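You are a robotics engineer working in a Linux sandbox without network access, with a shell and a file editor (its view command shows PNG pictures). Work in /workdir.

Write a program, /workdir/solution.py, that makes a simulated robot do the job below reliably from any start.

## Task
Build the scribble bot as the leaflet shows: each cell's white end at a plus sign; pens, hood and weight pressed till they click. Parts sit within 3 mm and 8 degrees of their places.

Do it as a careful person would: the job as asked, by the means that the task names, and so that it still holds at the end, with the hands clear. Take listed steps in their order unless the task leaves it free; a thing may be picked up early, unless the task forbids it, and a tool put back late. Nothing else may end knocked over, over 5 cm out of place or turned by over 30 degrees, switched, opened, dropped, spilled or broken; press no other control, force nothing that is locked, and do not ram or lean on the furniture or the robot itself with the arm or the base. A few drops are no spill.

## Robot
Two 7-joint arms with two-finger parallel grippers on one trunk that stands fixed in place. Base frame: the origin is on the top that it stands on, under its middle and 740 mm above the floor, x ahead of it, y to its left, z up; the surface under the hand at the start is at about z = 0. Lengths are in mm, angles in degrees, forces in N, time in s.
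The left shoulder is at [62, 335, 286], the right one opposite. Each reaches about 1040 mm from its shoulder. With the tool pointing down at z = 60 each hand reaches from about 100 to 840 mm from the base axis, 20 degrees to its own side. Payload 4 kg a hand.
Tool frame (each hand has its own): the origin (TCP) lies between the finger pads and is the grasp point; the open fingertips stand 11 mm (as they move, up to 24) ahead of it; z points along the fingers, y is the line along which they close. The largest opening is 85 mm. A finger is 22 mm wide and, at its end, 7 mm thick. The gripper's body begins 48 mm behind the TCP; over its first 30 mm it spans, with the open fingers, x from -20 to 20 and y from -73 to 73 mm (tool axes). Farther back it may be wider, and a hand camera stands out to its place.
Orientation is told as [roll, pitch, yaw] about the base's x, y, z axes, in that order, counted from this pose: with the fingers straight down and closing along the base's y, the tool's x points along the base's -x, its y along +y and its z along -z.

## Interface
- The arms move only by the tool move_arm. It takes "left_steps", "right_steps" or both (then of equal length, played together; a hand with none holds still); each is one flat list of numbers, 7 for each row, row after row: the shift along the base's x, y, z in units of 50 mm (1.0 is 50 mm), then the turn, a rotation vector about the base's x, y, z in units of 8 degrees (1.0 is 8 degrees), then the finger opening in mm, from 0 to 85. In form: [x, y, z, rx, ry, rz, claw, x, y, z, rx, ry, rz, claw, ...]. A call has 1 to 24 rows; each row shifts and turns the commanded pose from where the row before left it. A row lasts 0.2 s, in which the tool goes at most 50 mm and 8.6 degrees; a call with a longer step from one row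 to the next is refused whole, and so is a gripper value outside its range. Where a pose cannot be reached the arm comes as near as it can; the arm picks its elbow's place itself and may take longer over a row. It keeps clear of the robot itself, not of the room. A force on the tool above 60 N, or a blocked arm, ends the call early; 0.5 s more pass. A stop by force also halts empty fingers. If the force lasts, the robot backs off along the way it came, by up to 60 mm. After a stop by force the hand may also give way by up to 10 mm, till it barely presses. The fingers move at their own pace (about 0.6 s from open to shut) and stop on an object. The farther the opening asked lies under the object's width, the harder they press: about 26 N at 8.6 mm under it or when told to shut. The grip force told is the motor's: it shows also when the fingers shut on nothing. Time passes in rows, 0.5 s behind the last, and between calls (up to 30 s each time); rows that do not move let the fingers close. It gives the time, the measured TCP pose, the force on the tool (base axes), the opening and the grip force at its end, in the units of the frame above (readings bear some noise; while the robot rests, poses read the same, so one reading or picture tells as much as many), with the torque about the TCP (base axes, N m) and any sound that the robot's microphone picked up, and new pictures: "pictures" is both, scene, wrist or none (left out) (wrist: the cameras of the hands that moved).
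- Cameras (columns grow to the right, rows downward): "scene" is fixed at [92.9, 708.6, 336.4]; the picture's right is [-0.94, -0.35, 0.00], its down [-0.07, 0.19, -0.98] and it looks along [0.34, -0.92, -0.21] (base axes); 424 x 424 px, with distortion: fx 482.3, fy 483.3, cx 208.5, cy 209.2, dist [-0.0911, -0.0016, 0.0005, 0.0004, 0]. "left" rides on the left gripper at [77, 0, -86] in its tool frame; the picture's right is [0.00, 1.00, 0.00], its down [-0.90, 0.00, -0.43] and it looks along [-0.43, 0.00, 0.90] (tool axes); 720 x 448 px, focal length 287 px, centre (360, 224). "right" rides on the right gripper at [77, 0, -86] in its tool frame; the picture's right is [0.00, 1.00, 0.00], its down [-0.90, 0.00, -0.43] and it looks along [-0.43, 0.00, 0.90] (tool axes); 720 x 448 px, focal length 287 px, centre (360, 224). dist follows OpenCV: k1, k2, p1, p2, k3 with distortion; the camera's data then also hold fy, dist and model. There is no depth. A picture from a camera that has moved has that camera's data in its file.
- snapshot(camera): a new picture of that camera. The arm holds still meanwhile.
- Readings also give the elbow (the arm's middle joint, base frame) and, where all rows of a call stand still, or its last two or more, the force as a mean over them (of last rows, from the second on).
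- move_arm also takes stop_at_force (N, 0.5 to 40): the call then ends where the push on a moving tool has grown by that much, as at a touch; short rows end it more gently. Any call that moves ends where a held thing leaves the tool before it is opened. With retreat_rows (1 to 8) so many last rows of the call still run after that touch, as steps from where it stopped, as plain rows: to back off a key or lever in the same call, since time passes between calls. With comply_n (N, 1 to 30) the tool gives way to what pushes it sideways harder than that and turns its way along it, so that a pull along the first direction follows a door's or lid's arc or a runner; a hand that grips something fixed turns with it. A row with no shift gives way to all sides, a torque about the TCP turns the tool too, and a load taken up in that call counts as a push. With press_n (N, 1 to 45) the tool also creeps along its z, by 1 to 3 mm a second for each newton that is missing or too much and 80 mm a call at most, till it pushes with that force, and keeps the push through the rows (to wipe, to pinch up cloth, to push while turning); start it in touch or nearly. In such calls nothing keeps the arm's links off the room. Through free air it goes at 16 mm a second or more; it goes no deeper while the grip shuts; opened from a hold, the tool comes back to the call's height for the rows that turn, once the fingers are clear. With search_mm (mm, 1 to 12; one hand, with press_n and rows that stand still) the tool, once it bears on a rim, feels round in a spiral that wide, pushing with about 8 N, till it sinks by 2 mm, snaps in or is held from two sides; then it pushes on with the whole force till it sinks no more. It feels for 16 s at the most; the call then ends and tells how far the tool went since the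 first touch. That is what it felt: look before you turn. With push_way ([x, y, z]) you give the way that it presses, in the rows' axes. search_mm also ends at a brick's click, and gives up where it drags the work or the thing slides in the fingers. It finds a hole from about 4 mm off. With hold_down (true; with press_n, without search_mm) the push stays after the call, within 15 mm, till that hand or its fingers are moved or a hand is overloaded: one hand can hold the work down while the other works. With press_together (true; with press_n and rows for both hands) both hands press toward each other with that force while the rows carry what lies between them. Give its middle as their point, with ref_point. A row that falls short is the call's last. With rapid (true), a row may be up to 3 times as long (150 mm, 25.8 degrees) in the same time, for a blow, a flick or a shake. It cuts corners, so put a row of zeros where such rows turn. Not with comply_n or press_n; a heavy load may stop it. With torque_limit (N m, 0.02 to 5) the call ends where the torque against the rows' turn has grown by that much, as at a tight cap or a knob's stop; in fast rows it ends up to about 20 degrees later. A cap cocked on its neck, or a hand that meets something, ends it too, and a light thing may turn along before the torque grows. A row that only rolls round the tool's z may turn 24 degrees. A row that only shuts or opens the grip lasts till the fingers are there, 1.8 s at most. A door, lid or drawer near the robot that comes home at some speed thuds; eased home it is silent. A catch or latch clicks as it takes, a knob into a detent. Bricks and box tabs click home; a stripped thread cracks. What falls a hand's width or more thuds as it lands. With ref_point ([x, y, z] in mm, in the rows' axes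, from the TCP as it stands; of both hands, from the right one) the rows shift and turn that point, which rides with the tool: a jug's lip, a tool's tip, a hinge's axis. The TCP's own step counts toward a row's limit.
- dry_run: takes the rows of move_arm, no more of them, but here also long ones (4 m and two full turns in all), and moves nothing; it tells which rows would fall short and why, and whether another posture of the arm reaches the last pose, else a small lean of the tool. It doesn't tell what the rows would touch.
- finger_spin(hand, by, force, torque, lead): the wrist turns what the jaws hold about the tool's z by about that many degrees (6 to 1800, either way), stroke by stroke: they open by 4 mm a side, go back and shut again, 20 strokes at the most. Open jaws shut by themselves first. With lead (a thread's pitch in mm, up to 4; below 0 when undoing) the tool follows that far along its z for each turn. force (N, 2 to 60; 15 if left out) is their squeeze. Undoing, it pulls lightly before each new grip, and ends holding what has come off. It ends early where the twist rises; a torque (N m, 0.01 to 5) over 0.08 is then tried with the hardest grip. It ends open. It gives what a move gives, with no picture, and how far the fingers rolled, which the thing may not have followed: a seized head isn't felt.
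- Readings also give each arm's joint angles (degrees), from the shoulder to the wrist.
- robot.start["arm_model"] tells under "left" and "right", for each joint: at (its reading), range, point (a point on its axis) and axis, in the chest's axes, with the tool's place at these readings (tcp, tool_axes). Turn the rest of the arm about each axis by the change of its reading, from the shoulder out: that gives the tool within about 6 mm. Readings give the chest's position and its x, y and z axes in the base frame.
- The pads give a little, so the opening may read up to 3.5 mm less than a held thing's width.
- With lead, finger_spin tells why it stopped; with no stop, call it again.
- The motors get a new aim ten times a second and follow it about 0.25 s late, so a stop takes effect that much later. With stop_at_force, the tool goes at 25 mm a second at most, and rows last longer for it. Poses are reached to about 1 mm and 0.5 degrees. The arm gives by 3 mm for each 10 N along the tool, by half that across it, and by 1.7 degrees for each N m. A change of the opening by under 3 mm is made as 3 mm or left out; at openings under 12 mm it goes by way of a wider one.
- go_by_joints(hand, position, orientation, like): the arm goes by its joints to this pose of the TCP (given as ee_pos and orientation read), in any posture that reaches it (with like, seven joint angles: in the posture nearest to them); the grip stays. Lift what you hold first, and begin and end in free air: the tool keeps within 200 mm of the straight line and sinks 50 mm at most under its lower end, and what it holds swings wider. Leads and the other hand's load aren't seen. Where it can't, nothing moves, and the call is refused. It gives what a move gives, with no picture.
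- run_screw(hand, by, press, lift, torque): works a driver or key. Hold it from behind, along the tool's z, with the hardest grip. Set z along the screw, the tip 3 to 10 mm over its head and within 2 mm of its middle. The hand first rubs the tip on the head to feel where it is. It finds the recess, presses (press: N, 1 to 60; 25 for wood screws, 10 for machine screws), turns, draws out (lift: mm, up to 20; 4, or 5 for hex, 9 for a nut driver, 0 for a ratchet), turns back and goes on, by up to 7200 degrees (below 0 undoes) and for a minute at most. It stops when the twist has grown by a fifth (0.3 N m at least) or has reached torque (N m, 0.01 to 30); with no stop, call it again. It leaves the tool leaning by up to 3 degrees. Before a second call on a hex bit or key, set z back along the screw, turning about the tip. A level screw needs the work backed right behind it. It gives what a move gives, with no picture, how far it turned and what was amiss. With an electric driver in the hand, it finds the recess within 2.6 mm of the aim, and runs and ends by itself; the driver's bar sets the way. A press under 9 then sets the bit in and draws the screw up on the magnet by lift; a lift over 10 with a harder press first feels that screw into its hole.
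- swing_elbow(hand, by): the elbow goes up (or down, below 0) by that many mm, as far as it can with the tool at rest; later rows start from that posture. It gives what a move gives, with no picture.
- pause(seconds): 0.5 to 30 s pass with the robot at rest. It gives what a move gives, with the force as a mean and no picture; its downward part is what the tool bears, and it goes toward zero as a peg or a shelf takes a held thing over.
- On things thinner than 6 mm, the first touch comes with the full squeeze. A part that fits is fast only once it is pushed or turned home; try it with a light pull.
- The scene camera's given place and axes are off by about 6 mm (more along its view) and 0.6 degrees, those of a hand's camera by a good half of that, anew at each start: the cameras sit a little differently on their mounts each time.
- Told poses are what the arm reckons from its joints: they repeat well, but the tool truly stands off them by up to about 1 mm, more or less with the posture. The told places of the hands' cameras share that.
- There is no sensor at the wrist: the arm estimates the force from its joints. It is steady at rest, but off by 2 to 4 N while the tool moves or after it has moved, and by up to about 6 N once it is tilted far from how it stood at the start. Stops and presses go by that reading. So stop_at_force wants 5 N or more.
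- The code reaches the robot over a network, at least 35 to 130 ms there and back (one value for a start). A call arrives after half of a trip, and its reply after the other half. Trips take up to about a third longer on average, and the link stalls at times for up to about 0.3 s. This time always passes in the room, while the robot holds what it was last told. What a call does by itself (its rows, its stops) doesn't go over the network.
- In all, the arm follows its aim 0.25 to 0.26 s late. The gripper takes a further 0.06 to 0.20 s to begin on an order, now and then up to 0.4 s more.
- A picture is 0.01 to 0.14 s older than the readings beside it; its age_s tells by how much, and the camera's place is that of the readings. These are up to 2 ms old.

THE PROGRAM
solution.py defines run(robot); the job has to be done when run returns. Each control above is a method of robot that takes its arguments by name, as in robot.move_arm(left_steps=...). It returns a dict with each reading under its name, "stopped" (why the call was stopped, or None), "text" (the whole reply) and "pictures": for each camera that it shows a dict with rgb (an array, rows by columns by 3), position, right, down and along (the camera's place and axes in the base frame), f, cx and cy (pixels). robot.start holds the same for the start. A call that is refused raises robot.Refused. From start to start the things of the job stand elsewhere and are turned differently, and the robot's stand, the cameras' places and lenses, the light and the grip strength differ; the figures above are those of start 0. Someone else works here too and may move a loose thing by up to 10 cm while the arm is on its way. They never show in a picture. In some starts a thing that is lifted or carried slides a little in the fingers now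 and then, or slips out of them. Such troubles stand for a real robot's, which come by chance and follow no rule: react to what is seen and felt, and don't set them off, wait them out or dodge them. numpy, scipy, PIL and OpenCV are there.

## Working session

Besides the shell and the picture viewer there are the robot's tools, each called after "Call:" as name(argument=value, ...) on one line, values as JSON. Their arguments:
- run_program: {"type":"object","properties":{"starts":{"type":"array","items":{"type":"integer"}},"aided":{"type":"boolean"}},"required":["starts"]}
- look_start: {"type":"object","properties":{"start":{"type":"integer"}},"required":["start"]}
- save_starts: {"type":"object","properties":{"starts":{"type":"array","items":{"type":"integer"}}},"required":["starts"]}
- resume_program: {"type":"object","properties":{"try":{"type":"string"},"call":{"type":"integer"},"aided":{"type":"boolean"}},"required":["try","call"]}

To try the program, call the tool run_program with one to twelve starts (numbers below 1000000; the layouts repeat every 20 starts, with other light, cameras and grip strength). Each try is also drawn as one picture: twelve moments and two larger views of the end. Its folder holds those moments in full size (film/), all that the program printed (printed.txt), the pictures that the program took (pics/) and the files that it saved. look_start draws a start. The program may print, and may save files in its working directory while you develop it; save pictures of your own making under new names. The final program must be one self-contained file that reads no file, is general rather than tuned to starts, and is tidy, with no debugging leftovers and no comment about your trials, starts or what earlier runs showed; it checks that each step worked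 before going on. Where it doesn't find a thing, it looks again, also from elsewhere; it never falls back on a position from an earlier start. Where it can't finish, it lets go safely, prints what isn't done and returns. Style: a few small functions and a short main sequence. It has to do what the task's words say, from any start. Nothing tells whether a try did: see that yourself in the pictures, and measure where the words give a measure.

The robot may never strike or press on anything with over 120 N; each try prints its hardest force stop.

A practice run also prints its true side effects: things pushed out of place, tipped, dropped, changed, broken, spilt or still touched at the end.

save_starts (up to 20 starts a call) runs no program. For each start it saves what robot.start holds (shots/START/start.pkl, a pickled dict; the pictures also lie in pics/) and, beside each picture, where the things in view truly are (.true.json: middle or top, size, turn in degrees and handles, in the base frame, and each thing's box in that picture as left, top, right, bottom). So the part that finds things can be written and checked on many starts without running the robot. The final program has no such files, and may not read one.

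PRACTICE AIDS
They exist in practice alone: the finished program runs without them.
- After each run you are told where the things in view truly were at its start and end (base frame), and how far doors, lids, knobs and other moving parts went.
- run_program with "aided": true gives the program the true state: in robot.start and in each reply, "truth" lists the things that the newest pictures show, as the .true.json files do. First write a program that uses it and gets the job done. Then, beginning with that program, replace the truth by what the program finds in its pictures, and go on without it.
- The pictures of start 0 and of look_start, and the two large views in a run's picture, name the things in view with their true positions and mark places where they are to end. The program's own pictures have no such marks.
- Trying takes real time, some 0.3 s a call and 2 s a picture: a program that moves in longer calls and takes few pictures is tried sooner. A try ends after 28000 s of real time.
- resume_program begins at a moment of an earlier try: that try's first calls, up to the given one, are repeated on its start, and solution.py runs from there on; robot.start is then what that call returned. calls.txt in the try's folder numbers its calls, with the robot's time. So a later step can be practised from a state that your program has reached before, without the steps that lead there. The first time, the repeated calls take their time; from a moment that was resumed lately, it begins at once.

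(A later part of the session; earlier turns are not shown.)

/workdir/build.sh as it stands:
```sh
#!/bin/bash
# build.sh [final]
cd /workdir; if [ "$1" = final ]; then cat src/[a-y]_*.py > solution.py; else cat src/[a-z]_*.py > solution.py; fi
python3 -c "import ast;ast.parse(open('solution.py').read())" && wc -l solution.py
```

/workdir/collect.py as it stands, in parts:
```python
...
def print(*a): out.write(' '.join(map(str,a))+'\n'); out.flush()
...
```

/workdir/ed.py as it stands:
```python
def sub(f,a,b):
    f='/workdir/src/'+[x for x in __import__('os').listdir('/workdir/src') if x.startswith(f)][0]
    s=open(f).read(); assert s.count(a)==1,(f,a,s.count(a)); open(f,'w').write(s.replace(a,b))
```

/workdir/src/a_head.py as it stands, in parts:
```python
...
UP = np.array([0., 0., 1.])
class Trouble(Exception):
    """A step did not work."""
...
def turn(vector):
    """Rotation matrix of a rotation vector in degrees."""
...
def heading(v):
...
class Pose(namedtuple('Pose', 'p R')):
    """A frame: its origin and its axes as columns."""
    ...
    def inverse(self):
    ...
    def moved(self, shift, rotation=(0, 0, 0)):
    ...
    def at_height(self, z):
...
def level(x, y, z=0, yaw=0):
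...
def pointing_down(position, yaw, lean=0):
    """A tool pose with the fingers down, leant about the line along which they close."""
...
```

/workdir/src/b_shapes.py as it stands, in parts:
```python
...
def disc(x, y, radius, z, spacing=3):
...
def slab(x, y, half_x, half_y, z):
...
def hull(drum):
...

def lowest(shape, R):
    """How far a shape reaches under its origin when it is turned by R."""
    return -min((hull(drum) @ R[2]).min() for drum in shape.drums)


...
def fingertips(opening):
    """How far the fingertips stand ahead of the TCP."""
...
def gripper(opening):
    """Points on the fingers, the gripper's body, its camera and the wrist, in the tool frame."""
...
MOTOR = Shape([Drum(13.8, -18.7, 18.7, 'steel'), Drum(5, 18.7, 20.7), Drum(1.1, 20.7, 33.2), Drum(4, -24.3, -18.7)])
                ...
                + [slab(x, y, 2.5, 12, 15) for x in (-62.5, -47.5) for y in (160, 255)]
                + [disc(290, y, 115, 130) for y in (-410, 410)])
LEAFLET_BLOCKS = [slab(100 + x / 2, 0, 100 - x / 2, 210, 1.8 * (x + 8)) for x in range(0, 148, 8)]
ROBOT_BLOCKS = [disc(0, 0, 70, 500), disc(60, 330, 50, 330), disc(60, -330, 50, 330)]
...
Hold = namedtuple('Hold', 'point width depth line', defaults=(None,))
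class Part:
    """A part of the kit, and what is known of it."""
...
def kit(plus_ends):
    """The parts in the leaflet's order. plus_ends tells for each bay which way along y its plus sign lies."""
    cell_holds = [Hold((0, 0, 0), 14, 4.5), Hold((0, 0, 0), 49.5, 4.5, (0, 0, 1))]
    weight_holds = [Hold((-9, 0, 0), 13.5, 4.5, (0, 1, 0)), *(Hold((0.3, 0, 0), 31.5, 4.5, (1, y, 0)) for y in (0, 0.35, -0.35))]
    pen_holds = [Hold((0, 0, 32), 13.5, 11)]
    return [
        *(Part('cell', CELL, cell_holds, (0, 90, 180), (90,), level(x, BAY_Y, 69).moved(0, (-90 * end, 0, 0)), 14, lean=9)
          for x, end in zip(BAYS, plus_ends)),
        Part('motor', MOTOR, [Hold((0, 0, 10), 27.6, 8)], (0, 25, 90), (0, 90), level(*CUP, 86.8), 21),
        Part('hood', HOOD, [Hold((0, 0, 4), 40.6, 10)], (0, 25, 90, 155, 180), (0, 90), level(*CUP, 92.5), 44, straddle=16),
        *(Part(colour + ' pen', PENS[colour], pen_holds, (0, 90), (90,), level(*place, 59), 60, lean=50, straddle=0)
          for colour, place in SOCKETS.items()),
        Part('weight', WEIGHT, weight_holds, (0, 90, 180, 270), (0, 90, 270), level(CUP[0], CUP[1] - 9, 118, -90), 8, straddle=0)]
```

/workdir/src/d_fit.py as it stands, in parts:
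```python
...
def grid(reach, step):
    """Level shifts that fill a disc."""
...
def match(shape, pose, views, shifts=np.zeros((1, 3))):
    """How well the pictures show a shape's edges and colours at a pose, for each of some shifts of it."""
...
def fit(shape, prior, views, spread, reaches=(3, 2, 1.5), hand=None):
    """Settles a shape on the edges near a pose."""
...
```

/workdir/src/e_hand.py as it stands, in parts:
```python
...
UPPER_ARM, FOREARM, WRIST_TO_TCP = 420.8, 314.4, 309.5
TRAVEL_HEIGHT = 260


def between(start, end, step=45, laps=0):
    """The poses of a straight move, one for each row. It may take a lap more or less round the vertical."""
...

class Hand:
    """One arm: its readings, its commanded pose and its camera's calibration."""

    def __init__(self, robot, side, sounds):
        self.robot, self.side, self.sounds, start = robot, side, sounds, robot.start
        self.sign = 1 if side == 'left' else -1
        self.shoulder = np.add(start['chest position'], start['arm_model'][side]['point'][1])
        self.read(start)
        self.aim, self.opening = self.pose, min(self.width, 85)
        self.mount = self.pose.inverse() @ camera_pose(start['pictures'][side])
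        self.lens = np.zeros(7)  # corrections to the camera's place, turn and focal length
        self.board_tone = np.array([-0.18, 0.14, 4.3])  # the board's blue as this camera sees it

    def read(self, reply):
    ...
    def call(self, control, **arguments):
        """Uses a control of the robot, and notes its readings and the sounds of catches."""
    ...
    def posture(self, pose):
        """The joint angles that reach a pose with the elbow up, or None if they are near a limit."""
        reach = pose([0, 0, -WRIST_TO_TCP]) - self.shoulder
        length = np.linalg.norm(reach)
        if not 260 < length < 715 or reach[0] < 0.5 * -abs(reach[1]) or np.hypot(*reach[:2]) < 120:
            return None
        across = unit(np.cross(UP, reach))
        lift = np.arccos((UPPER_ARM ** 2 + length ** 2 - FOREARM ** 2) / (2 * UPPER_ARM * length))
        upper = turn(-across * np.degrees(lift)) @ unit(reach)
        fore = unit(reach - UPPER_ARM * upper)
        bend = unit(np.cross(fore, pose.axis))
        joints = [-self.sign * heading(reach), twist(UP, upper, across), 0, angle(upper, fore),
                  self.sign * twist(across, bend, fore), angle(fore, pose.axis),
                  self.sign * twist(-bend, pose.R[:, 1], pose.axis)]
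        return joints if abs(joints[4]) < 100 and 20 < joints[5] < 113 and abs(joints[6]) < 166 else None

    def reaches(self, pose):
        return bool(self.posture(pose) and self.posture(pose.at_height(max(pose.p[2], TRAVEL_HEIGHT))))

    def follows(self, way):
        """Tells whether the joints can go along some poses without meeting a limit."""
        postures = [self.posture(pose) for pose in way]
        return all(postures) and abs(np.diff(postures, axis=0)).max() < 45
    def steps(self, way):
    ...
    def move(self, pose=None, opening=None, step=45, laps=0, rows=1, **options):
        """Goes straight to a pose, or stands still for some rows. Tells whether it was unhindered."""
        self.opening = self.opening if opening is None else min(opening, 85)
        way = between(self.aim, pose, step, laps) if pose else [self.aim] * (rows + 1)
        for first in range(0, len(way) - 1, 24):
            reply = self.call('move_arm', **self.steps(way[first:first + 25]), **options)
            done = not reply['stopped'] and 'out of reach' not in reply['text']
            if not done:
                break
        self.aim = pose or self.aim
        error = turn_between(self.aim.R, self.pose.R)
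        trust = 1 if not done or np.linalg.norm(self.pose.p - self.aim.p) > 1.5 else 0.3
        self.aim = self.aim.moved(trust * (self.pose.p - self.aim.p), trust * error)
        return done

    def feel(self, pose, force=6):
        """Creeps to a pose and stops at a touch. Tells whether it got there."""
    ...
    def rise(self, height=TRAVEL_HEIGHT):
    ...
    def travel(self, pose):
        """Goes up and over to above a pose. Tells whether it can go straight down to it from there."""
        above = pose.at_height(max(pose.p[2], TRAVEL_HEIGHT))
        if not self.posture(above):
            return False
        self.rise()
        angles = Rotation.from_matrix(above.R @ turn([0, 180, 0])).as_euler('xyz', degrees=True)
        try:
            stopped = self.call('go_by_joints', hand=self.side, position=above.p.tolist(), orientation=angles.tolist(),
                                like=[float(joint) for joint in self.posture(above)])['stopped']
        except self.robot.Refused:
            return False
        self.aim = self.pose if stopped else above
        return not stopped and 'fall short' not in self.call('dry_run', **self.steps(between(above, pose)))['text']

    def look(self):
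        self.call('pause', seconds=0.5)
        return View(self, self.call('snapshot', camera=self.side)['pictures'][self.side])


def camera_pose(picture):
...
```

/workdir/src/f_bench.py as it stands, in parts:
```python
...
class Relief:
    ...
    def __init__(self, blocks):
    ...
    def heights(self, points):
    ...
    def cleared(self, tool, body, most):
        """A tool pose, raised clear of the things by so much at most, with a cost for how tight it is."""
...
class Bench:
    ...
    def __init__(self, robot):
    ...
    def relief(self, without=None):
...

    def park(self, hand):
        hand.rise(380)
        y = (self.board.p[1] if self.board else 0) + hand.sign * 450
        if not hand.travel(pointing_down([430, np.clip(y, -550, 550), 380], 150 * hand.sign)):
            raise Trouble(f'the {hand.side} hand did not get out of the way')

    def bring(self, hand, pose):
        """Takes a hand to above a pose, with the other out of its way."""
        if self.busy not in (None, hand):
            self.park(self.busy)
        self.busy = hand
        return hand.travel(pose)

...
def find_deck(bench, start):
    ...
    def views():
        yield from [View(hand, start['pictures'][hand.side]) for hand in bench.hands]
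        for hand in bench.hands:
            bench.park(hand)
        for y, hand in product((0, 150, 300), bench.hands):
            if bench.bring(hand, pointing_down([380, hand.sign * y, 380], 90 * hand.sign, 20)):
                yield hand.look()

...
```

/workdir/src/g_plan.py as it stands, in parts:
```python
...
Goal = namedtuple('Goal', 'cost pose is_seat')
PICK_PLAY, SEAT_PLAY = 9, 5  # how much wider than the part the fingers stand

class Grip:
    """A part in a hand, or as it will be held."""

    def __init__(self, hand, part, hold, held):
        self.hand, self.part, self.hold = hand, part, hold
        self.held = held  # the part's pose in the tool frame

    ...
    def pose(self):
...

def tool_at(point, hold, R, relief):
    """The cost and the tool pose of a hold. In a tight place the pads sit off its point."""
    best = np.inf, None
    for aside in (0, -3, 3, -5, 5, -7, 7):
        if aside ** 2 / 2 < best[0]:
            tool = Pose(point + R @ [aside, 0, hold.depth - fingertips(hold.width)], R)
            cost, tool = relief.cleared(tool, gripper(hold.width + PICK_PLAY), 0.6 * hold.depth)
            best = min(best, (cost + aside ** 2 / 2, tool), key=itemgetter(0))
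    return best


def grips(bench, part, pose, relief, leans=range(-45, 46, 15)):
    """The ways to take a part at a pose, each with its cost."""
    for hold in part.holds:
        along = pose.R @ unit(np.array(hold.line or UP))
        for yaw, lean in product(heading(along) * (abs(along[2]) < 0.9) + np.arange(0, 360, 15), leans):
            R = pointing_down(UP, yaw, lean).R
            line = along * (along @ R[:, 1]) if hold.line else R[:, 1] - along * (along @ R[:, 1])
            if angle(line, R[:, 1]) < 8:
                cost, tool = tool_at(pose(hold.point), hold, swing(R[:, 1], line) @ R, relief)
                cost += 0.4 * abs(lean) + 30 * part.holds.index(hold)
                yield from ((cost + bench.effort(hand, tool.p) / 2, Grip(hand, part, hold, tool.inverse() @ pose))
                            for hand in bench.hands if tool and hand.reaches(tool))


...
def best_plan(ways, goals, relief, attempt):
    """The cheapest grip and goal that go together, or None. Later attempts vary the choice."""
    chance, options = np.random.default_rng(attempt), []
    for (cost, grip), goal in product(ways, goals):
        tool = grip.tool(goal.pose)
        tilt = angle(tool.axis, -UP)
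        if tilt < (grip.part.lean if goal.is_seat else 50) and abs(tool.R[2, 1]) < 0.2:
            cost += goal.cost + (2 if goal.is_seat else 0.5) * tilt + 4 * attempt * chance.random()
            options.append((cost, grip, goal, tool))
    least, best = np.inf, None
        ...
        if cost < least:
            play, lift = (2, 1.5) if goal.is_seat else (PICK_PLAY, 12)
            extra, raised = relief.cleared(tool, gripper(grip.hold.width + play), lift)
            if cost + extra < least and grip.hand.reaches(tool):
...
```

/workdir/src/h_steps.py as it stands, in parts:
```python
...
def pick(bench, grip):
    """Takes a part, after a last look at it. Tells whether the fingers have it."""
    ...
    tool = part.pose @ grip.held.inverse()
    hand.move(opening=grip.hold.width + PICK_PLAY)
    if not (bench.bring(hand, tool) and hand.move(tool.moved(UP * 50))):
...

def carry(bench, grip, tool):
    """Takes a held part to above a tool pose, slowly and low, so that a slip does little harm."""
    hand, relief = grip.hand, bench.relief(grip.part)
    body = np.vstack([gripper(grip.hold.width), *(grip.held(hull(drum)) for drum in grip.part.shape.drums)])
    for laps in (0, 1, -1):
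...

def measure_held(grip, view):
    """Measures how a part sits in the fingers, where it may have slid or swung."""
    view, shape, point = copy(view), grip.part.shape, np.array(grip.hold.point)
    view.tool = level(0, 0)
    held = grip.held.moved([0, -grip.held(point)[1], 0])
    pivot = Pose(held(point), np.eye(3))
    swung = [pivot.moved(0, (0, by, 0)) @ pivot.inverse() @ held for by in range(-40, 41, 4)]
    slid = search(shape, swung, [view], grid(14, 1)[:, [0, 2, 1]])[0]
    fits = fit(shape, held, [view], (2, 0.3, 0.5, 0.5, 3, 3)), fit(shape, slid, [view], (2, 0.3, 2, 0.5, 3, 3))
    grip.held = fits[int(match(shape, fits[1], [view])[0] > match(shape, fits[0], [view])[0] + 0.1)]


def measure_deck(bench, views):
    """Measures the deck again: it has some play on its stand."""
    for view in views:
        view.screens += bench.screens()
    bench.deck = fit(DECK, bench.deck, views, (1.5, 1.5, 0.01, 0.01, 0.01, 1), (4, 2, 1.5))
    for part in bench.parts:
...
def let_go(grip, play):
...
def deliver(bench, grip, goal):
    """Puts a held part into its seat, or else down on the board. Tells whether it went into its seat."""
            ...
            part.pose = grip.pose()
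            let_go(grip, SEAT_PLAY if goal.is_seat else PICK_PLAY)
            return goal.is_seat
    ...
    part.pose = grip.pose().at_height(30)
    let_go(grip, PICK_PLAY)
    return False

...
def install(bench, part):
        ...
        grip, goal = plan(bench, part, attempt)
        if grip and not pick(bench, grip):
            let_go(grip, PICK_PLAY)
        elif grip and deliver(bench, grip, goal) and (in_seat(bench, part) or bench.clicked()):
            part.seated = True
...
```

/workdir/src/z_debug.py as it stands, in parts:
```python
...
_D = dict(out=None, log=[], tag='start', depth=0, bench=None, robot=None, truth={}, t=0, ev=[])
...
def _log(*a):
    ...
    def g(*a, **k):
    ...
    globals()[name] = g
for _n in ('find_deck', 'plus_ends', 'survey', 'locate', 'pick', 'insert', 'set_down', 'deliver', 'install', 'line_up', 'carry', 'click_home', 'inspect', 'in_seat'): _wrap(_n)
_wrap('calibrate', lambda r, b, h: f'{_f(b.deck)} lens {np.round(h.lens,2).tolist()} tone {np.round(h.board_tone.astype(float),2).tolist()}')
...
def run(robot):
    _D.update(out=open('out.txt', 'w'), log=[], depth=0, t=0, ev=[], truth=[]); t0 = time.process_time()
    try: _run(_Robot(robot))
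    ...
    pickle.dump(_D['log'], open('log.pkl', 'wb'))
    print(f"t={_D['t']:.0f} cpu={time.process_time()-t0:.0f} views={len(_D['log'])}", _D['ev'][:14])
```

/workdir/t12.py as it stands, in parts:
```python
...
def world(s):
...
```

```bash
cd /workdir && python3 - <<'EOF'
from ed import sub
s=open('src/h_steps.py').read()
a=s.index('def measure_held'); b=s.index('def measure_deck')
s=s[:a]+'''def measure_held(grip, view):
    """Measures how a part sits in the fingers. The farther it seems to have slid or swung, the plainer that must show."""
    shape, point = grip.part.shape, np.array(grip.hold.point)
    shifts, swings = grid(12, 1)[:, [0, 2, 1]], np.arange(-32, 33, 4)
    doubts = 0.004 * abs(swings)[:, None] + np.linalg.norm(shifts @ view.tool.R.T * [0.016, 0.016, 0.008], axis=1)
    views = [copy(view)]
    views[0].tool = level(0, 0)
    held = grip.held.moved([0, -grip.held(point)[1], 0])
    pivot = Pose(held(point), np.eye(3))
    swung = [pivot.moved(0, (0, by, 0)) @ pivot.inverse() @ held for by in swings]
    best = np.unravel_index(np.argmax([match(shape, pose, views, shifts) for pose in swung] - doubts), doubts.shape)
    slid = fit(shape, swung[best[0]].moved(shifts[best[1]]), views, (1.5, 0.3, 1, 0.5, 3, 3))
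    held = fit(shape, held, views, (1.5, 0.3, 0.5, 0.5, 2, 3))
    grip.held = slid if match(shape, slid, views)[0] - doubts[best] > match(shape, held, views)[0] + 0.05 else held


'''+s[b:]
open('src/h_steps.py','w').write(s)
sub('h',"hand.move(opening=grip.hold.width + PICK_PLAY)","hand.move(opening=grip.hold.width + grip.play)")
sub('h',"""            let_go(grip, PICK_PLAY)
        elif""","""            let_go(grip, grip.play)
        elif""")
sub('h',"let_go(grip, SEAT_PLAY if goal.is_seat else PICK_PLAY)","let_go(grip, NARROW if goal.is_seat else WIDE)")
sub('h',"    let_go(grip, PICK_PLAY)\n    return False","    let_go(grip, WIDE)\n    return False")
sub('g',"PICK_PLAY, SEAT_PLAY = 9, 5  # how much wider than the part the fingers stand","WIDE, NARROW = 9, 4.5  # how much wider than a part the open fingers stand")
sub('g','''    def __init__(self, hand, part, hold, held):
        self.hand, self.part, self.hold = hand, part, hold
''','''    def __init__(self, hand, part, hold, held, play):
        self.hand, self.part, self.hold, self.play = hand, part, hold, play
''')
s=open('src/g_plan.py').read()
a=s.index('def tool_at'); b=s.index('def grips')
s=s[:a]+'''def tool_at(point, hold, R, relief):
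    """The cost, tool pose and play of a hold. In a tight place the fingers open less, or sit off its point."""
    best = np.inf, None, None
    for play, aside in product((WIDE, NARROW), (0, -3, 3, -5, 5, -7, 7)):
        extra = aside ** 2 / 2 + 6 * (WIDE - play)
        if extra < best[0]:
            tool = Pose(point + R @ [aside, 0, hold.depth - fingertips(hold.width)], R)
            cost, tool = relief.cleared(tool, gripper(hold.width + play), max(0, hold.depth - 1.5))
            best = min(best, (cost + extra, tool, play), key=itemgetter(0))
    return best


'''+s[b:]
open('src/g_plan.py','w').write(s)
sub('g',"cost, tool = tool_at(pose","cost, tool, play = tool_at(pose")
sub('g',"Grip(hand, part, hold, tool.inverse() @ pose))","Grip(hand, part, hold, tool.inverse() @ pose, play))")
sub('g',"(PICK_PLAY, 12)","(WIDE, 12)")
sub('b',"""        Part('motor', MOTOR, [Hold((0, 0, 10), 27.6, 8)], (0""","""        Part('motor', MOTOR, motor_holds, (0""")
sub('b',"[Hold((0, 0, 4), 40.6, 10)], (0","hood_holds, (0")
sub('b',"    weight_holds =","""    motor_holds = [Hold((0, 0, 10), 27.6, 8), Hold((0, 0, 0), 37.4, -6.5, (0, 0, 1))]
    hood_holds = [Hold((0, 0, 4), 40.6, 10), Hold((0, 0, 0), 33, -6, (0, 0, 1))]
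    weight_holds =""")
sub('b',"LEAFLET_BLOCKS = [slab(100 + x / 2, 0, 100 - x / 2, 210, 1.8 * (x + 8)) for x in range(0, 148, 8)]","LEAFLET_BLOCKS = [slab(100 + x / 2, 0, 100 - x / 2, 210, 1.8 * x + 3) for x in range(148)]")
sub('e',"TRAVEL_HEIGHT = 260\n","TRAVEL_HEIGHT = 260\nPARKING = np.array([430, 400, 380])  # of the left hand; the right one's is opposite\n")
sub('e','''    def reaches(self, pose):
        return bool(self.posture(pose) and self.posture(pose.at_height(max(pose.p[2], TRAVEL_HEIGHT))))
''','''    def reaches(self, pose):
        """Tells whether the arm gets to a pose and up from it, clear of the other arm in its parking place."""
        wrist = pose([0, 0, -WRIST_TO_TCP])[:2] * [1, -1]
        clear = all(np.hypot(*(wrist - place[:2])) > 190 for place in (self.shoulder, PARKING * [1, self.sign, 1]))
        return bool(clear and self.posture(pose) and self.posture(pose.at_height(max(pose.p[2], TRAVEL_HEIGHT))))
''')
sub('e',"or reach[0] < 0.5 * -abs(reach[1]) or","or reach[0] < -0.2 * abs(reach[1]) or")
sub('e','''    def look(self):''','''    def park(self):
        self.rise(PARKING[2])
        if not self.travel(pointing_down(PARKING * [1, self.sign, 1], 150 * self.sign)):
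            raise Trouble(f'the {self.side} hand did not get out of the way')

    def look(self):''')
s=open('src/f_bench.py').read()
a=s.index('    def park(self, hand)'); b=s.index('    def bring')
s=s[:a]+s[b:]
s=s.replace('self.park(self.busy)','self.busy.park()').replace('bench.park(hand)','hand.park()')
open('src/f_bench.py','w').write(s)
EOF
cat t12.py | head -40; grep -h "plan ->" runs/015_start14/out.txt | grep hood | cut -c1-160
```

```text
from ds import *
import json
def truths(s):
    T={}
    for c in ['left','right','scene']:
        for t in json.load(open(f'shots/{s}/pics/000_{c}.true.json'))['things']: T[t['name'],tuple(t['centre'])]=t
    return list(T.values())
def world(s):
    st=pickle.load(open(f'shots/{s}/start.pkl','rb')); b=Bench(types.SimpleNamespace(start=st)); T=truths(s)
    g=lambda k:[t for t in T if k in t['name']]
    B=g('project board')[0]['centre']; b.deck=b.board=level(B[0],B[1]); L=g('leaflet'); b.leaflet=level(B[0]+178,L[0]['centre'][1] if L else B[1])
    cells=g('cell')
    for p in b.parts:
        t=(cells.pop() if cells else None) if p.name=='cell' else (g({'motor':'shaker'}.get(p.name,p.name.replace('pen','felt')))+[None])[0]
        if not t: continue
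        c=np.array(t['centre']); yaw=t['yaw']
        if p.name=='cell': R=turn(UP*yaw)@turn([0,90,0])
        elif p.name=='weight': R=turn(UP*yaw)@turn([t['tilt'],0,0])
        else: R=turn(UP*yaw)@turn([0,t['tilt'],0])
        if p.name=='motor': c=c-4.4*R[:,2]
        p.pose=Pose(c,R)
    return b
def simulate(b,p):
    o=[]
    for k in range(5):
        g,goal=plan(b,p,k)
        if not g: o.append(f'NONE({len(list(grips(b,p,p.pose,b.relief(p))))})'); break
        pass; t=p.pose@g.held.inverse(); u=g.tool(goal.pose)
        o.append(f"{g.hand.side[0]}{g.hold.width:.0f}:{angle(t.axis,-UP):.0f}>{angle(u.axis,-UP):.0f}"+('' if goal.is_seat else f"B{goal.pose.p[2]-12-lowest(p.shape,goal.pose.R):.0f}"))
        b.busy=g.hand
        if goal.is_seat: p.pose=goal.pose; p.seated=True; break
        p.pose=goal.pose.at_height(12+lowest(p.shape,goal.pose.R))
    return ','.join(o)
if __name__=='__main__':
  for s in map(int,sys.argv[1:] or range(20)):
    b=world(s); t0=time.time()
    print(s,' '.join(f'{p.name[0]}[{simulate(b,p)}]' for p in b.parts if p.pose),'%.1fs'%(time.time()-t0))
 656.5  plan -> [G(left hood w40.6 held<[-5.   0.  16.6] ax[   0    0 -100] hx0>) Goal(seat 0 <[279.2 -71.9  92.5] ax[  0   0 100] hx-180>)]  (0.2s)
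```

```bash
cd /workdir && (timeout 560 python3 t12.py | sed -E 's/[a-z]\[[lr][0-9]+:0>0\] //g' | cut -c1-230)
```

```text
0 c[l50:0>0B-0,r14:0>0] 3.9s
1 1.7s
2 c[l50:15>0B-0,r14:0>0] 3.6s
3 c[r50:0>0B-0,r14:0>0] c[r14:15>15B-0,r14:0>0] 5.8s
4 c[r14:15>15B-0,r14:0>0] w[l32:0>0B0,l14:0>0] 11.1s
5 c[r14:15>15B-0,l14:0>0] c[l14:45>45B-0,l14:0>0] 5.7s
6 c[r14:15>15B-0,l14:0>0] c[r14:15>15B-0,l14:0>0] 5.6s
7 c[r14:15>15B-0,r14:0>0] c[r14:15>15B-0,r14:0>0] h[l41:0>0B-0,r41:45>45B0,r41:0>0] 11.4s
8 c[l14:15>15B-0,r14:0>0] h[r41:15>15] 3.6s
9 h[r41:45>45B-0,r41:0>0] 4.2s
10 c[l50:0>0B-0,r14:0>0] h[r41:15>15] w[l32:45>46B9,r14:0>0] 10.4s
11 m[r28:15>15B0,r28:45>45B0,r28:0>0] 6.9s
12 w[r14:15>15] 1.7s
13 1.6s
14 c[r50:15>0B-0,r14:0>0] c[l50:15>0B-0,l14:0>0] h[l41:15>15] w[l32:15>15B0,l14:0>0] 12.3s
15 c[l50:30>0B-0,l14:0>0] w[r14:30>30B-0,r14:0>0] 10.6s
16 c[l50:30>0B-0,r14:0>0] c[r14:15>15B-0,r14:0>0] h[r41:15>8] 5.4s
17 c[l14:15>15B-0,l14:0>0] h[l41:15>15] w[r32:0>1B0,r32:45>45B8,r14:0>0] 17.7s
18 w[l14:15>15] 1.7s
19 c[r50:0>0B-0,r14:0>0] c[r14:15>15B-0,r14:0>0] w[r14:15>15] 5.9s
```

```bash
cd /workdir && cat > t26.py <<'EOF'
# random resting places: which cannot be gripped?
from t12 import *
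b=world(1); rng=np.random.default_rng(1); rel0=None
for p in b.parts: p.pose=None
rel=b.relief(); img=np.dstack([np.clip(rel.plain*3,0,255).astype('u1')]*3)
for idx,col in ((0,(0,255,255)),(2,(255,128,0)),(3,(255,0,255)),(4,(0,255,0)),(7,(0,0,255))):
    p=b.parts[idx]; n=bad=0
    while n<220:
        R=turn(UP*rng.uniform(0,360))@turn([rng.choice([t for t in p.tilts if t%90==0 and (t==90 or idx in(2,3,7))]),0,0])
        xy=[rng.uniform(100,580),rng.uniform(-420,420)]; g=float(rel.heights(np.array([[*xy,0]]))[0])
        if g not in (0,12): continue
        pose=Pose(np.r_[xy,g+lowest(p.shape,R)],R); pts=np.vstack([pose(hull(d)) for d in p.shape.drums]); h=rel.heights(pts)
        if (h>pts[:,2]+.5).any(): continue
        n+=1
        if not next(grips(b,p,pose,rel),None):
            bad+=1; a=pose([[0,0,-20],[0,0,20]] if p.round else [[-10,0,0],[10,0,0]])[:,:2]+rel.ORIGIN; cv2.line(img,*map(tuple,a.astype(int).tolist()),col,3)
    print(p.name,bad,n)
cv2.imwrite('v/a.png',cv2.rotate(img[250:1250,100:850],cv2.ROTATE_90_COUNTERCLOCKWISE)[:,::-1])
EOF
time python3 t26.py
```

```text
cell 9 220
motor 4 220
hood 3 220
green pen 32 220
weight 25 220
real	0m11.397s
user	0m11.439s
sys	0m0.083s
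```

View /workdir/v/a.png

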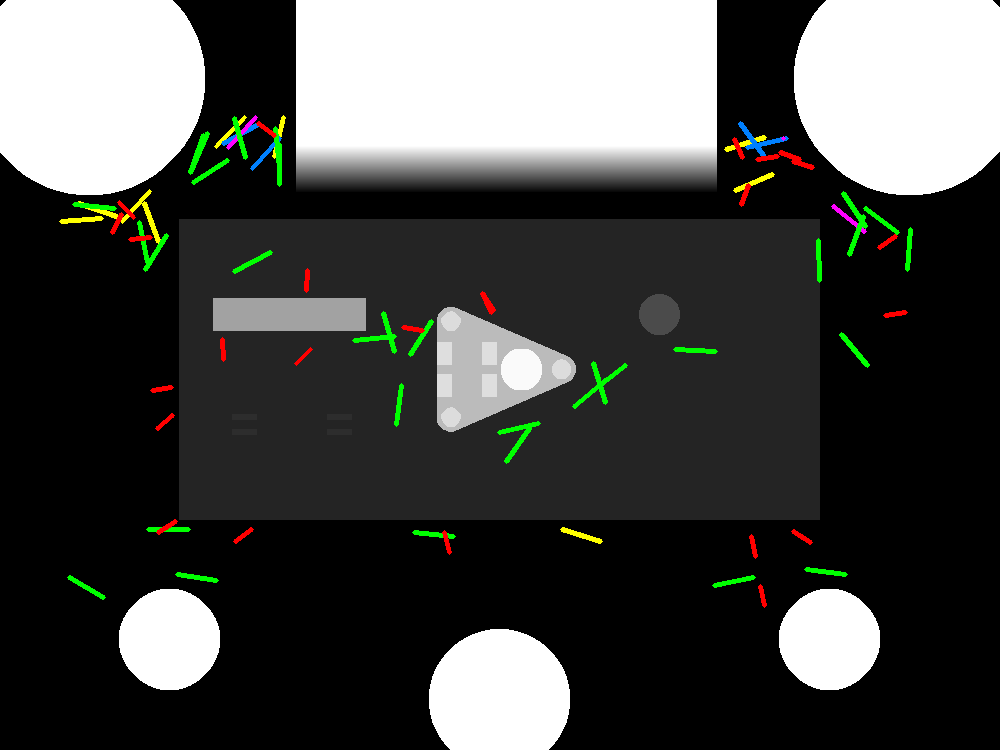

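```bash
cd /workdir && python3 - <<'EOF'
from ed import sub
sub('b',"disc(290, y, 115, 130)","disc(290, y, 108, 78)")
sub('b',"    pen_holds = [Hold((0, 0, 32), 13.5, 11)]","    pen_holds = [Hold((0, 0, 32), 13.5, 11), Hold((0, 0, -3), 12, 4.5), Hold((0, 0, -22), 12, 4.5)]")
sub('b','''def lowest(shape, R):
    """How far a shape reaches under its origin when it is turned by R."""
    return -min((hull(drum) @ R[2]).min() for drum in shape.drums)
''','''def skin(shape):
    return np.vstack([hull(drum) for drum in shape.drums])


def lowest(shape, R):
    """How far a shape reaches under its origin when it is turned by R."""
    return -(skin(shape) @ R[2]).min()
''')
sub('h',"*(grip.held(hull(drum)) for drum in grip.part.shape.drums)])","grip.held(skin(grip.part.shape))])")
sub('e','''        wrist = pose([0, 0, -WRIST_TO_TCP])[:2] * [1, -1]
        clear = all(np.hypot(*(wrist - place[:2])) > 190 for place in (self.shoulder, PARKING * [1, self.sign, 1]))
        return bool(clear and self.posture(pose) and self.posture(pose.at_height(max(pose.p[2], TRAVEL_HEIGHT))))
''','''        mirrored = pose([0, 0, -WRIST_TO_TCP])[:2] * [1, -1]
        return bool(np.hypot(*(mirrored - self.shoulder[:2])) > 135 and np.hypot(*(mirrored - self.parking[:2])) > 200
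                    and all(abs(footprint(pose) - footprint(other)).max() > 30 for other in self.barred)
                    and self.posture(pose) and self.posture(pose.at_height(max(pose.p[2], TRAVEL_HEIGHT))))
''')
sub('e','''class Hand:''','''def footprint(tool):
    """Where the wrist and the camera stand over the table."""
    return tool([[0, 0, -WRIST_TO_TCP], [77, 0, -86]])[:, :2]


class Hand:''')
sub('e',"PARKING = np.array([430, 400, 380])  # of the left hand; the right one's is opposite\n","")
sub('e',"        self.read(start)\n","        self.parking = np.array([430, 400 * self.sign, 380])\n        self.barred = []  # poses that proved out of reach\n        self.read(start)\n")
sub('e',"self.rise(PARKING[2])","self.rise(self.parking[2])")
sub('e',"pointing_down(PARKING * [1, self.sign, 1], 150","pointing_down(self.parking, 150")
s=open('src/e_hand.py').read()
a=s.index('        try:\n            stopped'); b=s.index('    def park')
s=s[:a]+'''        try:
            stopped = self.call('go_by_joints', hand=self.side, position=above.p.tolist(), orientation=angles.tolist(),
                                like=[float(joint) for joint in self.posture(above)])['stopped']
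            self.aim = self.pose if stopped else above
            if stopped or 'fall short' not in self.call('dry_run', **self.steps(between(above, pose)))['text']:
                return not stopped
        except self.robot.Refused:
            pass
        self.barred.append(pose)
        return False

'''+s[b:]
open('src/e_hand.py','w').write(s)
sub('e','''            done = not reply['stopped'] and 'out of reach' not in reply['text']
''','''            short = 'out of reach' in reply['text']
            self.barred += way[-1:] if short and way[-1].p[2] < TRAVEL_HEIGHT else []
            done = not (short or reply['stopped'])
''')
open('src/g_plan.py','a').write('''def shoves(bench, part):
    """Ways to push a part with the shut fingers to where it can be gripped: (hand, first and last tool pose)."""
    relief, points, tip = bench.relief(part), part.pose(skin(part.shape)), gripper(0)
    along = heading(part.pose.axis if part.round else part.pose.R[:, 0])
    for distance, yaw in product((20, 45, 80, 130, 200), (0, 180, 90, 270, 45, 135, 225, 315)):
        way = level(0, 0, yaw=along + yaw).R[:, 0]
        shifts = np.arange(10, distance + 1, 5)[:, None, None] * way
        free = ((points + shifts)[..., 2] > relief.heights(points + shifts) - 2).all()
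        if free and any(grips(bench, part, part.pose.moved(way * distance), relief)):
            behind = part.pose.p + way * (((points - part.pose.p) @ way).min() - 14)
            for lean, spin, hand in product((0, 20, -20), range(0, 360, 90), bench.hands):
                R = pointing_down(UP, along + yaw + spin, lean).R
                tool = Pose(np.r_[behind[:2], points[:, 2].min() + 3] - R[:, 2] * fingertips(0), R)
                swept = np.vstack([tip + R.T @ way * s for s in range(0, distance + 6, 5)])
                first = relief.cleared(tool, swept, np.ptp(points[:, 2]) - 6)
                if first[0] < np.inf and hand.reaches(first[1]) and hand.reaches(first[1].moved(way * distance)):
                    yield hand, first[1], first[1].moved(way * (distance + 5))


''')
sub('h','''def carry(''','''def shove(bench, part):
    """Pushes a part out of a corner in which it cannot be gripped."""
    for hand, first, last in islice(shoves(bench, part), 1):
        if bench.bring(hand, first) and hand.move(first.moved(UP * 50), 0) and hand.feel(first, 8) and hand.feel(last, 10):
            part.pose = part.pose.moved(last.p - first.p)
        hand.rise()


def carry(''')
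sub('h','''        if grip and not pick(bench, grip):
            let_go(grip, grip.play)
        elif grip and deliver(''','''        if not grip:
            shove(bench, part)
        elif not pick(bench, grip):
            let_go(grip, grip.play)
        elif deliver(''')
sub('z',"'inspect', 'in_seat')","'inspect', 'in_seat', 'shove')")
open('src/z_debug.py','a').write('''DROPS = 0
_move = Hand.move
def _move2(s, pose=None, opening=None, step=45, laps=0, **k):
    if DROPS and _D['tag'] == 'carry' and step == 20:
        part = _D['part']; n = _D.setdefault('drops', {}); rng = _D.setdefault('rng', np.random.default_rng(int(s.robot.start['left_ee_pos'][0] * 10 + s.robot.start['pictures']['left']['rgb'].sum() % 1000)))
        if n.get(id(part), 0) < DROPS:
            n[id(part)] = n.get(id(part), 0) + 1
            way = between(s.aim, pose, step, laps); way = way[:min(20, int(rng.uniform(0, len(way)))) + 4][:24]
            rows = np.reshape(s.steps(way)[s.side + '_steps'], (-1, 7)); rows[-3:, 6] = min(85, _D['w'] + 8)
            s.call('move_arm', **{s.side + '_steps': rows.ravel().tolist()}); s.aim = s.pose
            _log('DROP', part, s.pose); _D['ev'].append('D' + part.name[0]); _move(s, opening=0); return False
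    return _move(s, pose, opening, step, laps, **k)
Hand.move = _move2
_carry = carry
def carry(b, g, t): _D['part'] = g.part; _D['w'] = g.hold.width; return _carry(b, g, t)
''')
sub('z',"_D['ev'][:14])","' '.join(e for e in _D['ev'] if not e.startswith(('deliver','carry')))[:400])")
sub('z',"ev=[], truth=[]); t0","ev=[], truth=[], drops={}); _D.pop('rng', 0); t0")
s=open('t26.py').read()
s=s.replace("        if not next(grips(b,p,pose,rel),None):\n","        if not next(grips(b,p,pose,rel),None):\n            p.pose=pose; ok=next(shoves(b,p),None); p.pose=None; sh+=bool(ok)\n            if ok: continue\n").replace("n=bad=0","n=bad=sh=0").replace("print(p.name,bad,n)","print(p.name,bad,sh,n)").replace("n<220","n<400")
open('t26.py','w').write(s)
EOF
time python3 t26.py
```

```text
cell 10 2 400
motor 0 0 400
hood 0 0 400
green pen 8 4 400
weight 18 24 400
real	0m47.590s
user	0m47.104s
sys	0m0.485s
```

View /workdir/v/a.png

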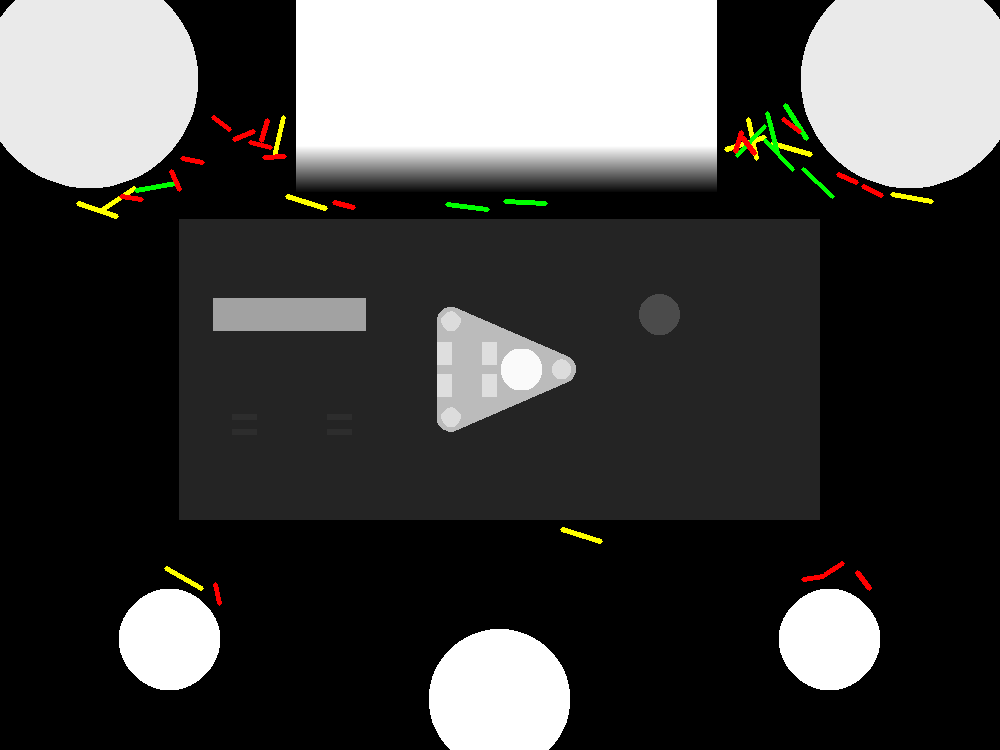

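```bash
cd /workdir && python3 - <<'EOF'
from ed import sub
sub('g',"for lean, spin, hand in product((0, 20, -20), range(0, 360, 90), bench.hands):","for aside, lean, spin, hand in product((0, 7, -7), (0, 20, -20), range(0, 360, 90), bench.hands):")
sub('g',"tool = Pose(np.r_[behind[:2], points[:, 2].min() + 3] - R[:, 2] * fingertips(0), R)","place = np.r_[behind[:2], points[:, 2].min() + 3] + aside * np.cross(UP, way)\n                tool = Pose(place - R[:, 2] * fingertips(0), R)")
sub('z',"DROPS = 0","DROPS = 1")
EOF
./build.sh
```

```text
1244 solution.py
```

Call:
run_program(starts=[3,8,12,13], aided=true)

```text
start 3: the program ran to its end; ended at 763 s after 348 calls; force stops 0; side effects: none; picture: runs/016_start3/film.png
truly, at the start (base frame, mm): round cell middle [319.0, 324.0, 19.0], turned -116.0 degrees; round cell middle [257.0, 178.0, 19.0], turned -148.0 degrees; shaker motor middle [437.0, 59.0, 41.0], turned 121.0 degrees; red felt pen middle [385.0, 365.0, 57.0], turned -90.0 degrees; blue felt pen middle [385.0, 310.0, 57.0], turned -90.0 degrees; green felt pen middle [385.0, 255.0, 57.0], turned -90.0 degrees; motor hood middle [264.0, -4.0, 29.0], turned -169.0 degrees; wobble weight middle [292.0, -144.0, 18.0], turned 173.0 degrees; green club t-shirt middle [619.0, 510.0, 35.0], its own corners (two of the hem, then the upper outer ends) [[538.0, 515.0, 2.0], [614.0, 533.0, 1.0], [635.0, 412.0, 1.0], [558.0, 583.0, 3.0]], the middle of its top edge [711.0, 458.0, 2.0], 17% lying open; bot deck middle [330.0, 93.0, 71.0], turned -90.0 degrees; blue project board middle [330.0, 100.0, 31.0], turned -90.0 degrees; bot leaflet middle [602.0, 134.0, 133.0], turned -91.0 degrees
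truly, at the end (base frame, mm): round cell middle [357.0, 374.0, 19.0], turned -114.0 degrees; round cell middle [257.0, 178.0, 19.0], turned -149.0 degrees; shaker motor middle [437.0, 59.0, 41.0], turned 121.0 degrees; red felt pen middle [385.0, 365.0, 57.0], turned -90.0 degrees; blue felt pen middle [385.0, 310.0, 57.0], turned -90.0 degrees; green felt pen middle [385.0, 255.0, 57.0], turned -90.0 degrees; motor hood middle [264.0, -4.0, 29.0], turned -169.0 degrees; wobble weight middle [292.0, -144.0, 18.0], turned 173.0 degrees; blue club t-shirt middle [620.0, -312.0, 37.0], its own corners (two of the hem, then the upper outer ends) [[632.0, -380.0, 2.0], [602.0, -335.0, 2.0], [610.0, -202.0, 1.0], [683.0, -326.0, 5.0]], the middle of its top edge [627.0, -275.0, 56.0], 17% lying open; bot deck middle [330.0, 93.0, 71.0], turned -90.0 degrees
Stopped: the cell could not be seated.
Not done: cell, cell, motor, hood, green pen, blue pen, red pen, weight
t=763 cpu=88 views=56 pick:cell@255

start 8: the program ran to its end; ended at 1464 s after 874 calls; force stops 0; side effects: none; picture: runs/016_start8/film.png
truly, at the start (base frame, mm): round cell middle [207.0, 240.0, 19.0], turned -14.0 degrees; round cell middle [219.0, 169.0, 19.0], turned 12.0 degrees; shaker motor middle [315.0, -198.0, 41.0], turned -46.0 degrees; red felt pen middle [385.0, 265.0, 57.0], turned -90.0 degrees; blue felt pen middle [385.0, 210.0, 57.0], turned -90.0 degrees; green felt pen middle [385.0, 155.0, 57.0], turned -90.0 degrees; motor hood middle [296.0, -287.0, 29.0], turned -79.0 degrees; wobble weight middle [217.0, -172.0, 18.0], turned -29.0 degrees; bot deck middle [330.0, -7.0, 71.0], turned -90.0 degrees; bot leaflet middle [608.0, 12.0, 133.0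], turned -91.0 degrees; blue project board middle [330.0, 0.0, 31.0], turned -90.0 degrees; green club t-shirt middle [619.0, 410.0, 35.0], its own corners (two of the hem, then the upper outer ends) [[538.0, 415.0, 2.0], [614.0, 433.0, 1.0], [635.0, 312.0, 1.0], [558.0, 483.0, 3.0]], the middle of its top edge [710.0, 358.0, 2.0], 17% lying open
truly, at the end (base frame, mm): round cell middle [346.0, 33.0, 69.0], turned 91.0 degrees; round cell middle [314.0, 33.0, 69.0], turned -90.0 degrees; shaker motor middle [330.0, -22.0, 91.0], turned 123.0 degrees; red felt pen middle [385.0, 265.0, 57.0], turned -90.0 degrees; blue felt pen middle [385.0, 210.0, 57.0], turned -90.0 degrees; green felt pen middle [376.0, 101.0, 38.0], turned -105.0 degrees; motor hood middle [331.0, -22.0, 93.0], turned -82.0 degrees; wobble weight middle [217.0, -172.0, 18.0], turned -29.0 degrees; blue club t-shirt middle [620.0, -412.0, 37.0], its own corners (two of the hem, then the upper outer ends) [[632.0, -479.0, 2.0], [602.0, -435.0, 2.0], [611.0, -302.0, 1.0], [684.0, -426.0, 5.0]], the middle of its top edge [627.0, -375.0, 56.0], 17% lying open; green club t-shirt middle [619.0, 410.0, 35.0], its own corners (two of the hem, then the upper outer ends) [[538.0, 415.0, 2.0], [614.0, 433.0, 1.0], [635.0, 312.0, 1.0], [558.0, 483.0, 3.0]], the middle of its top edge [710.0, 358.0, 2.0], 17% lying open
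Stopped: the green pen is not to be found.
Not done: green pen, blue pen, red pen, weight
t=1464 cpu=87 views=131 237:heard: thud Dc Dc pick:cell@501 Dm 1004:heard: thud Dh Dg

start 12: the program ran to its end; ended at 228 s after 132 calls; force stops 0; side effects: none; picture: runs/016_start12/film.png
truly, at the start (base frame, mm): round cell middle [212.0, 196.0, 19.0], turned -85.0 degrees; round cell middle [225.0, 60.0, 19.0], turned 115.0 degrees; shaker motor middle [409.0, -130.0, 41.0], turned 78.0 degrees; red felt pen middle [385.0, 265.0, 57.0], turned -90.0 degrees; blue felt pen middle [385.0, 210.0, 57.0], turned -90.0 degrees; green felt pen middle [385.0, 155.0, 57.0], turned -90.0 degrees; motor hood middle [257.0, -73.0, 29.0], turned 42.0 degrees; wobble weight middle [233.0, -281.0, 18.0], turned 3.0 degrees; bot leaflet middle [608.0, -13.0, 133.0], turned -92.0 degrees; bot deck middle [330.0, -7.0, 71.0], turned -90.0 degrees; blue project board middle [330.0, 0.0, 31.0], turned -90.0 degrees; green club t-shirt middle [619.0, 410.0, 35.0], its own corners (two of the hem, then the upper outer ends) [[538.0, 415.0, 2.0], [614.0, 433.0, 1.0], [635.0, 312.0, 1.0], [558.0, 483.0, 3.0]], the middle of its top edge [710.0, 358.0, 2.0], 17% lying open
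truly, at the end (base frame, mm): round cell middle [212.0, 196.0, 19.0], turned -85.0 degrees; round cell middle [280.0, 73.0, 19.0], turned 179.0 degrees; shaker motor middle [409.0, -130.0, 41.0], turned 78.0 degrees; red felt pen middle [385.0, 265.0, 57.0], turned -90.0 degrees; blue felt pen middle [385.0, 210.0, 57.0], turned -90.0 degrees; green felt pen middle [385.0, 155.0, 57.0], turned -90.0 degrees; motor hood middle [257.0, -73.0, 29.0], turned 42.0 degrees; wobble weight middle [233.0, -281.0, 18.0], turned 3.0 degrees; bot deck middle [330.0, -7.0, 71.0], turned -90.0 degrees; blue project board middle [330.0, 0.0, 31.0], turned -90.0 degrees; bot leaflet middle [608.0, -13.0, 133.0], turned -92.0 degrees; green club t-shirt middle [619.0, 410.0, 35.0], its own corners (two of the hem, then the upper outer ends) [[538.0, 415.0, 2.0], [614.0, 433.0, 1.0], [635.0, 312.0, 1.0], [558.0, 483.0, 3.0]], the middle of its top edge [710.0, 358.0, 2.0], 17% lying open
ile "solution.py", line 1089, in install
    locate(bench, part, attempt)
    ~~~~~~^^^^^^^^^^^^^^^^^^^^^^
  File "solution.py", line 1170, in g
    try: r = f(*a, **k)
             ~^^^^^^^^^
  File "solution.py", line 805, in locate
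    if not update(bench, part, views):
           ~~~~~~^^^^^^^^^^^^^^^^^^^^
  File "solution.py", line 1170, in g
    try: r = f(*a, **k)
             ~^^^^^^^^^
  File "solution.py", line 792, in update
    found = list(spot(bench, part, views))
  File "solution.py", line 778, in spot
    colour = ground_map(patch.colour, views, layers, bench.leaflet) * (layers[..., 2] > relief.heights(layers) - 4)
             ~~~~~~~~~~^^^^^^^^^^^^^^^^^^^^^^^^^^^^^^^^^^^^^^^^^^^^
  File "solution.py", line 411, in ground_map
    return (total / count).reshape(points.shape[:-1])
           ^^^^^^^^^^^^^^^^^^^^^^^
AttributeError: 'float' object has no attribute 'reshape'

t=228 cpu=29 views=20 Dc

start 13: the program ran to its end; ended at 498 s after 253 calls; force stops 0; side effects: none; picture: runs/016_start13/film.png
truly, at the start (base frame, mm): round cell middle [415.0, 317.0, 19.0], turned -127.0 degrees; round cell middle [229.0, 235.0, 19.0], turned 29.0 degrees; shaker motor middle [452.0, 90.0, 41.0], turned -42.0 degrees; red felt pen middle [385.0, 265.0, 57.0], turned -90.0 degrees; blue felt pen middle [385.0, 210.0, 57.0], turned -90.0 degrees; green felt pen middle [385.0, 155.0, 57.0], turned -90.0 degrees; motor hood middle [287.0, -269.0, 29.0], turned -76.0 degrees; wobble weight middle [409.0, -254.0, 18.0], turned 36.0 degrees; bot deck middle [330.0, -7.0, 71.0], turned -90.0 degrees; green club t-shirt middle [619.0, 410.0, 35.0], its own corners (two of the hem, then the upper outer ends) [[538.0, 415.0, 2.0], [614.0, 433.0, 1.0], [635.0, 312.0, 1.0], [558.0, 483.0, 3.0]], the middle of its top edge [711.0, 358.0, 2.0], 17% lying open; blue project board middle [330.0, 0.0, 31.0], turned -90.0 degrees; bot leaflet middle [599.0, -5.0, 133.0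], turned -89.0 degrees
truly, at the end (base frame, mm): round cell middle [346.0, 31.0, 69.0], turned 90.0 degrees; round cell middle [291.0, 122.0, 19.0], turned 92.0 degrees; shaker motor middle [452.0, 90.0, 41.0], turned -42.0 degrees; red felt pen middle [385.0, 265.0, 57.0], turned -90.0 degrees; blue felt pen middle [385.0, 210.0, 57.0], turned -90.0 degrees; green felt pen middle [385.0, 155.0, 57.0], turned -90.0 degrees; motor hood middle [287.0, -269.0, 29.0], turned -76.0 degrees; wobble weight middle [409.0, -254.0, 18.0], turned 36.0 degrees; bot deck middle [330.0, -7.0, 71.0], turned -90.0 degrees; blue project board middle [330.0, 0.0, 31.0], turned -90.0 degrees; bot leaflet middle [599.0, -5.0, 133.0], turned -89.0 degrees; green club t-shirt middle [619.0, 410.0, 35.0], its own corners (two of the hem, then the upper outer ends) [[538.0, 415.0, 2.0], [614.0, 433.0, 1.0], [635.0, 312.0, 1.0], [558.0, 483.0, 3.0]], the middle of its top edge [711.0, 358.0, 2.0], 17% lying open
ile "solution.py", line 1089, in install
    locate(bench, part, attempt)
    ~~~~~~^^^^^^^^^^^^^^^^^^^^^^
  File "solution.py", line 1170, in g
    try: r = f(*a, **k)
             ~^^^^^^^^^
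  File "solution.py", line 805, in locate
    if not update(bench, part, views):
           ~~~~~~^^^^^^^^^^^^^^^^^^^^
  File "solution.py", line 1170, in g
    try: r = f(*a, **k)
             ~^^^^^^^^^
  File "solution.py", line 792, in update
    found = list(spot(bench, part, views))
  File "solution.py", line 778, in spot
    colour = ground_map(patch.colour, views, layers, bench.leaflet) * (layers[..., 2] > relief.heights(layers) - 4)
             ~~~~~~~~~~^^^^^^^^^^^^^^^^^^^^^^^^^^^^^^^^^^^^^^^^^^^^
  File "solution.py", line 411, in ground_map
    return (total / count).reshape(points.shape[:-1])
           ^^^^^^^^^^^^^^^^^^^^^^^
AttributeError: 'float' object has no attribute 'reshape'

t=498 cpu=40 views=36 Dc 308:heard: thud Dc
```

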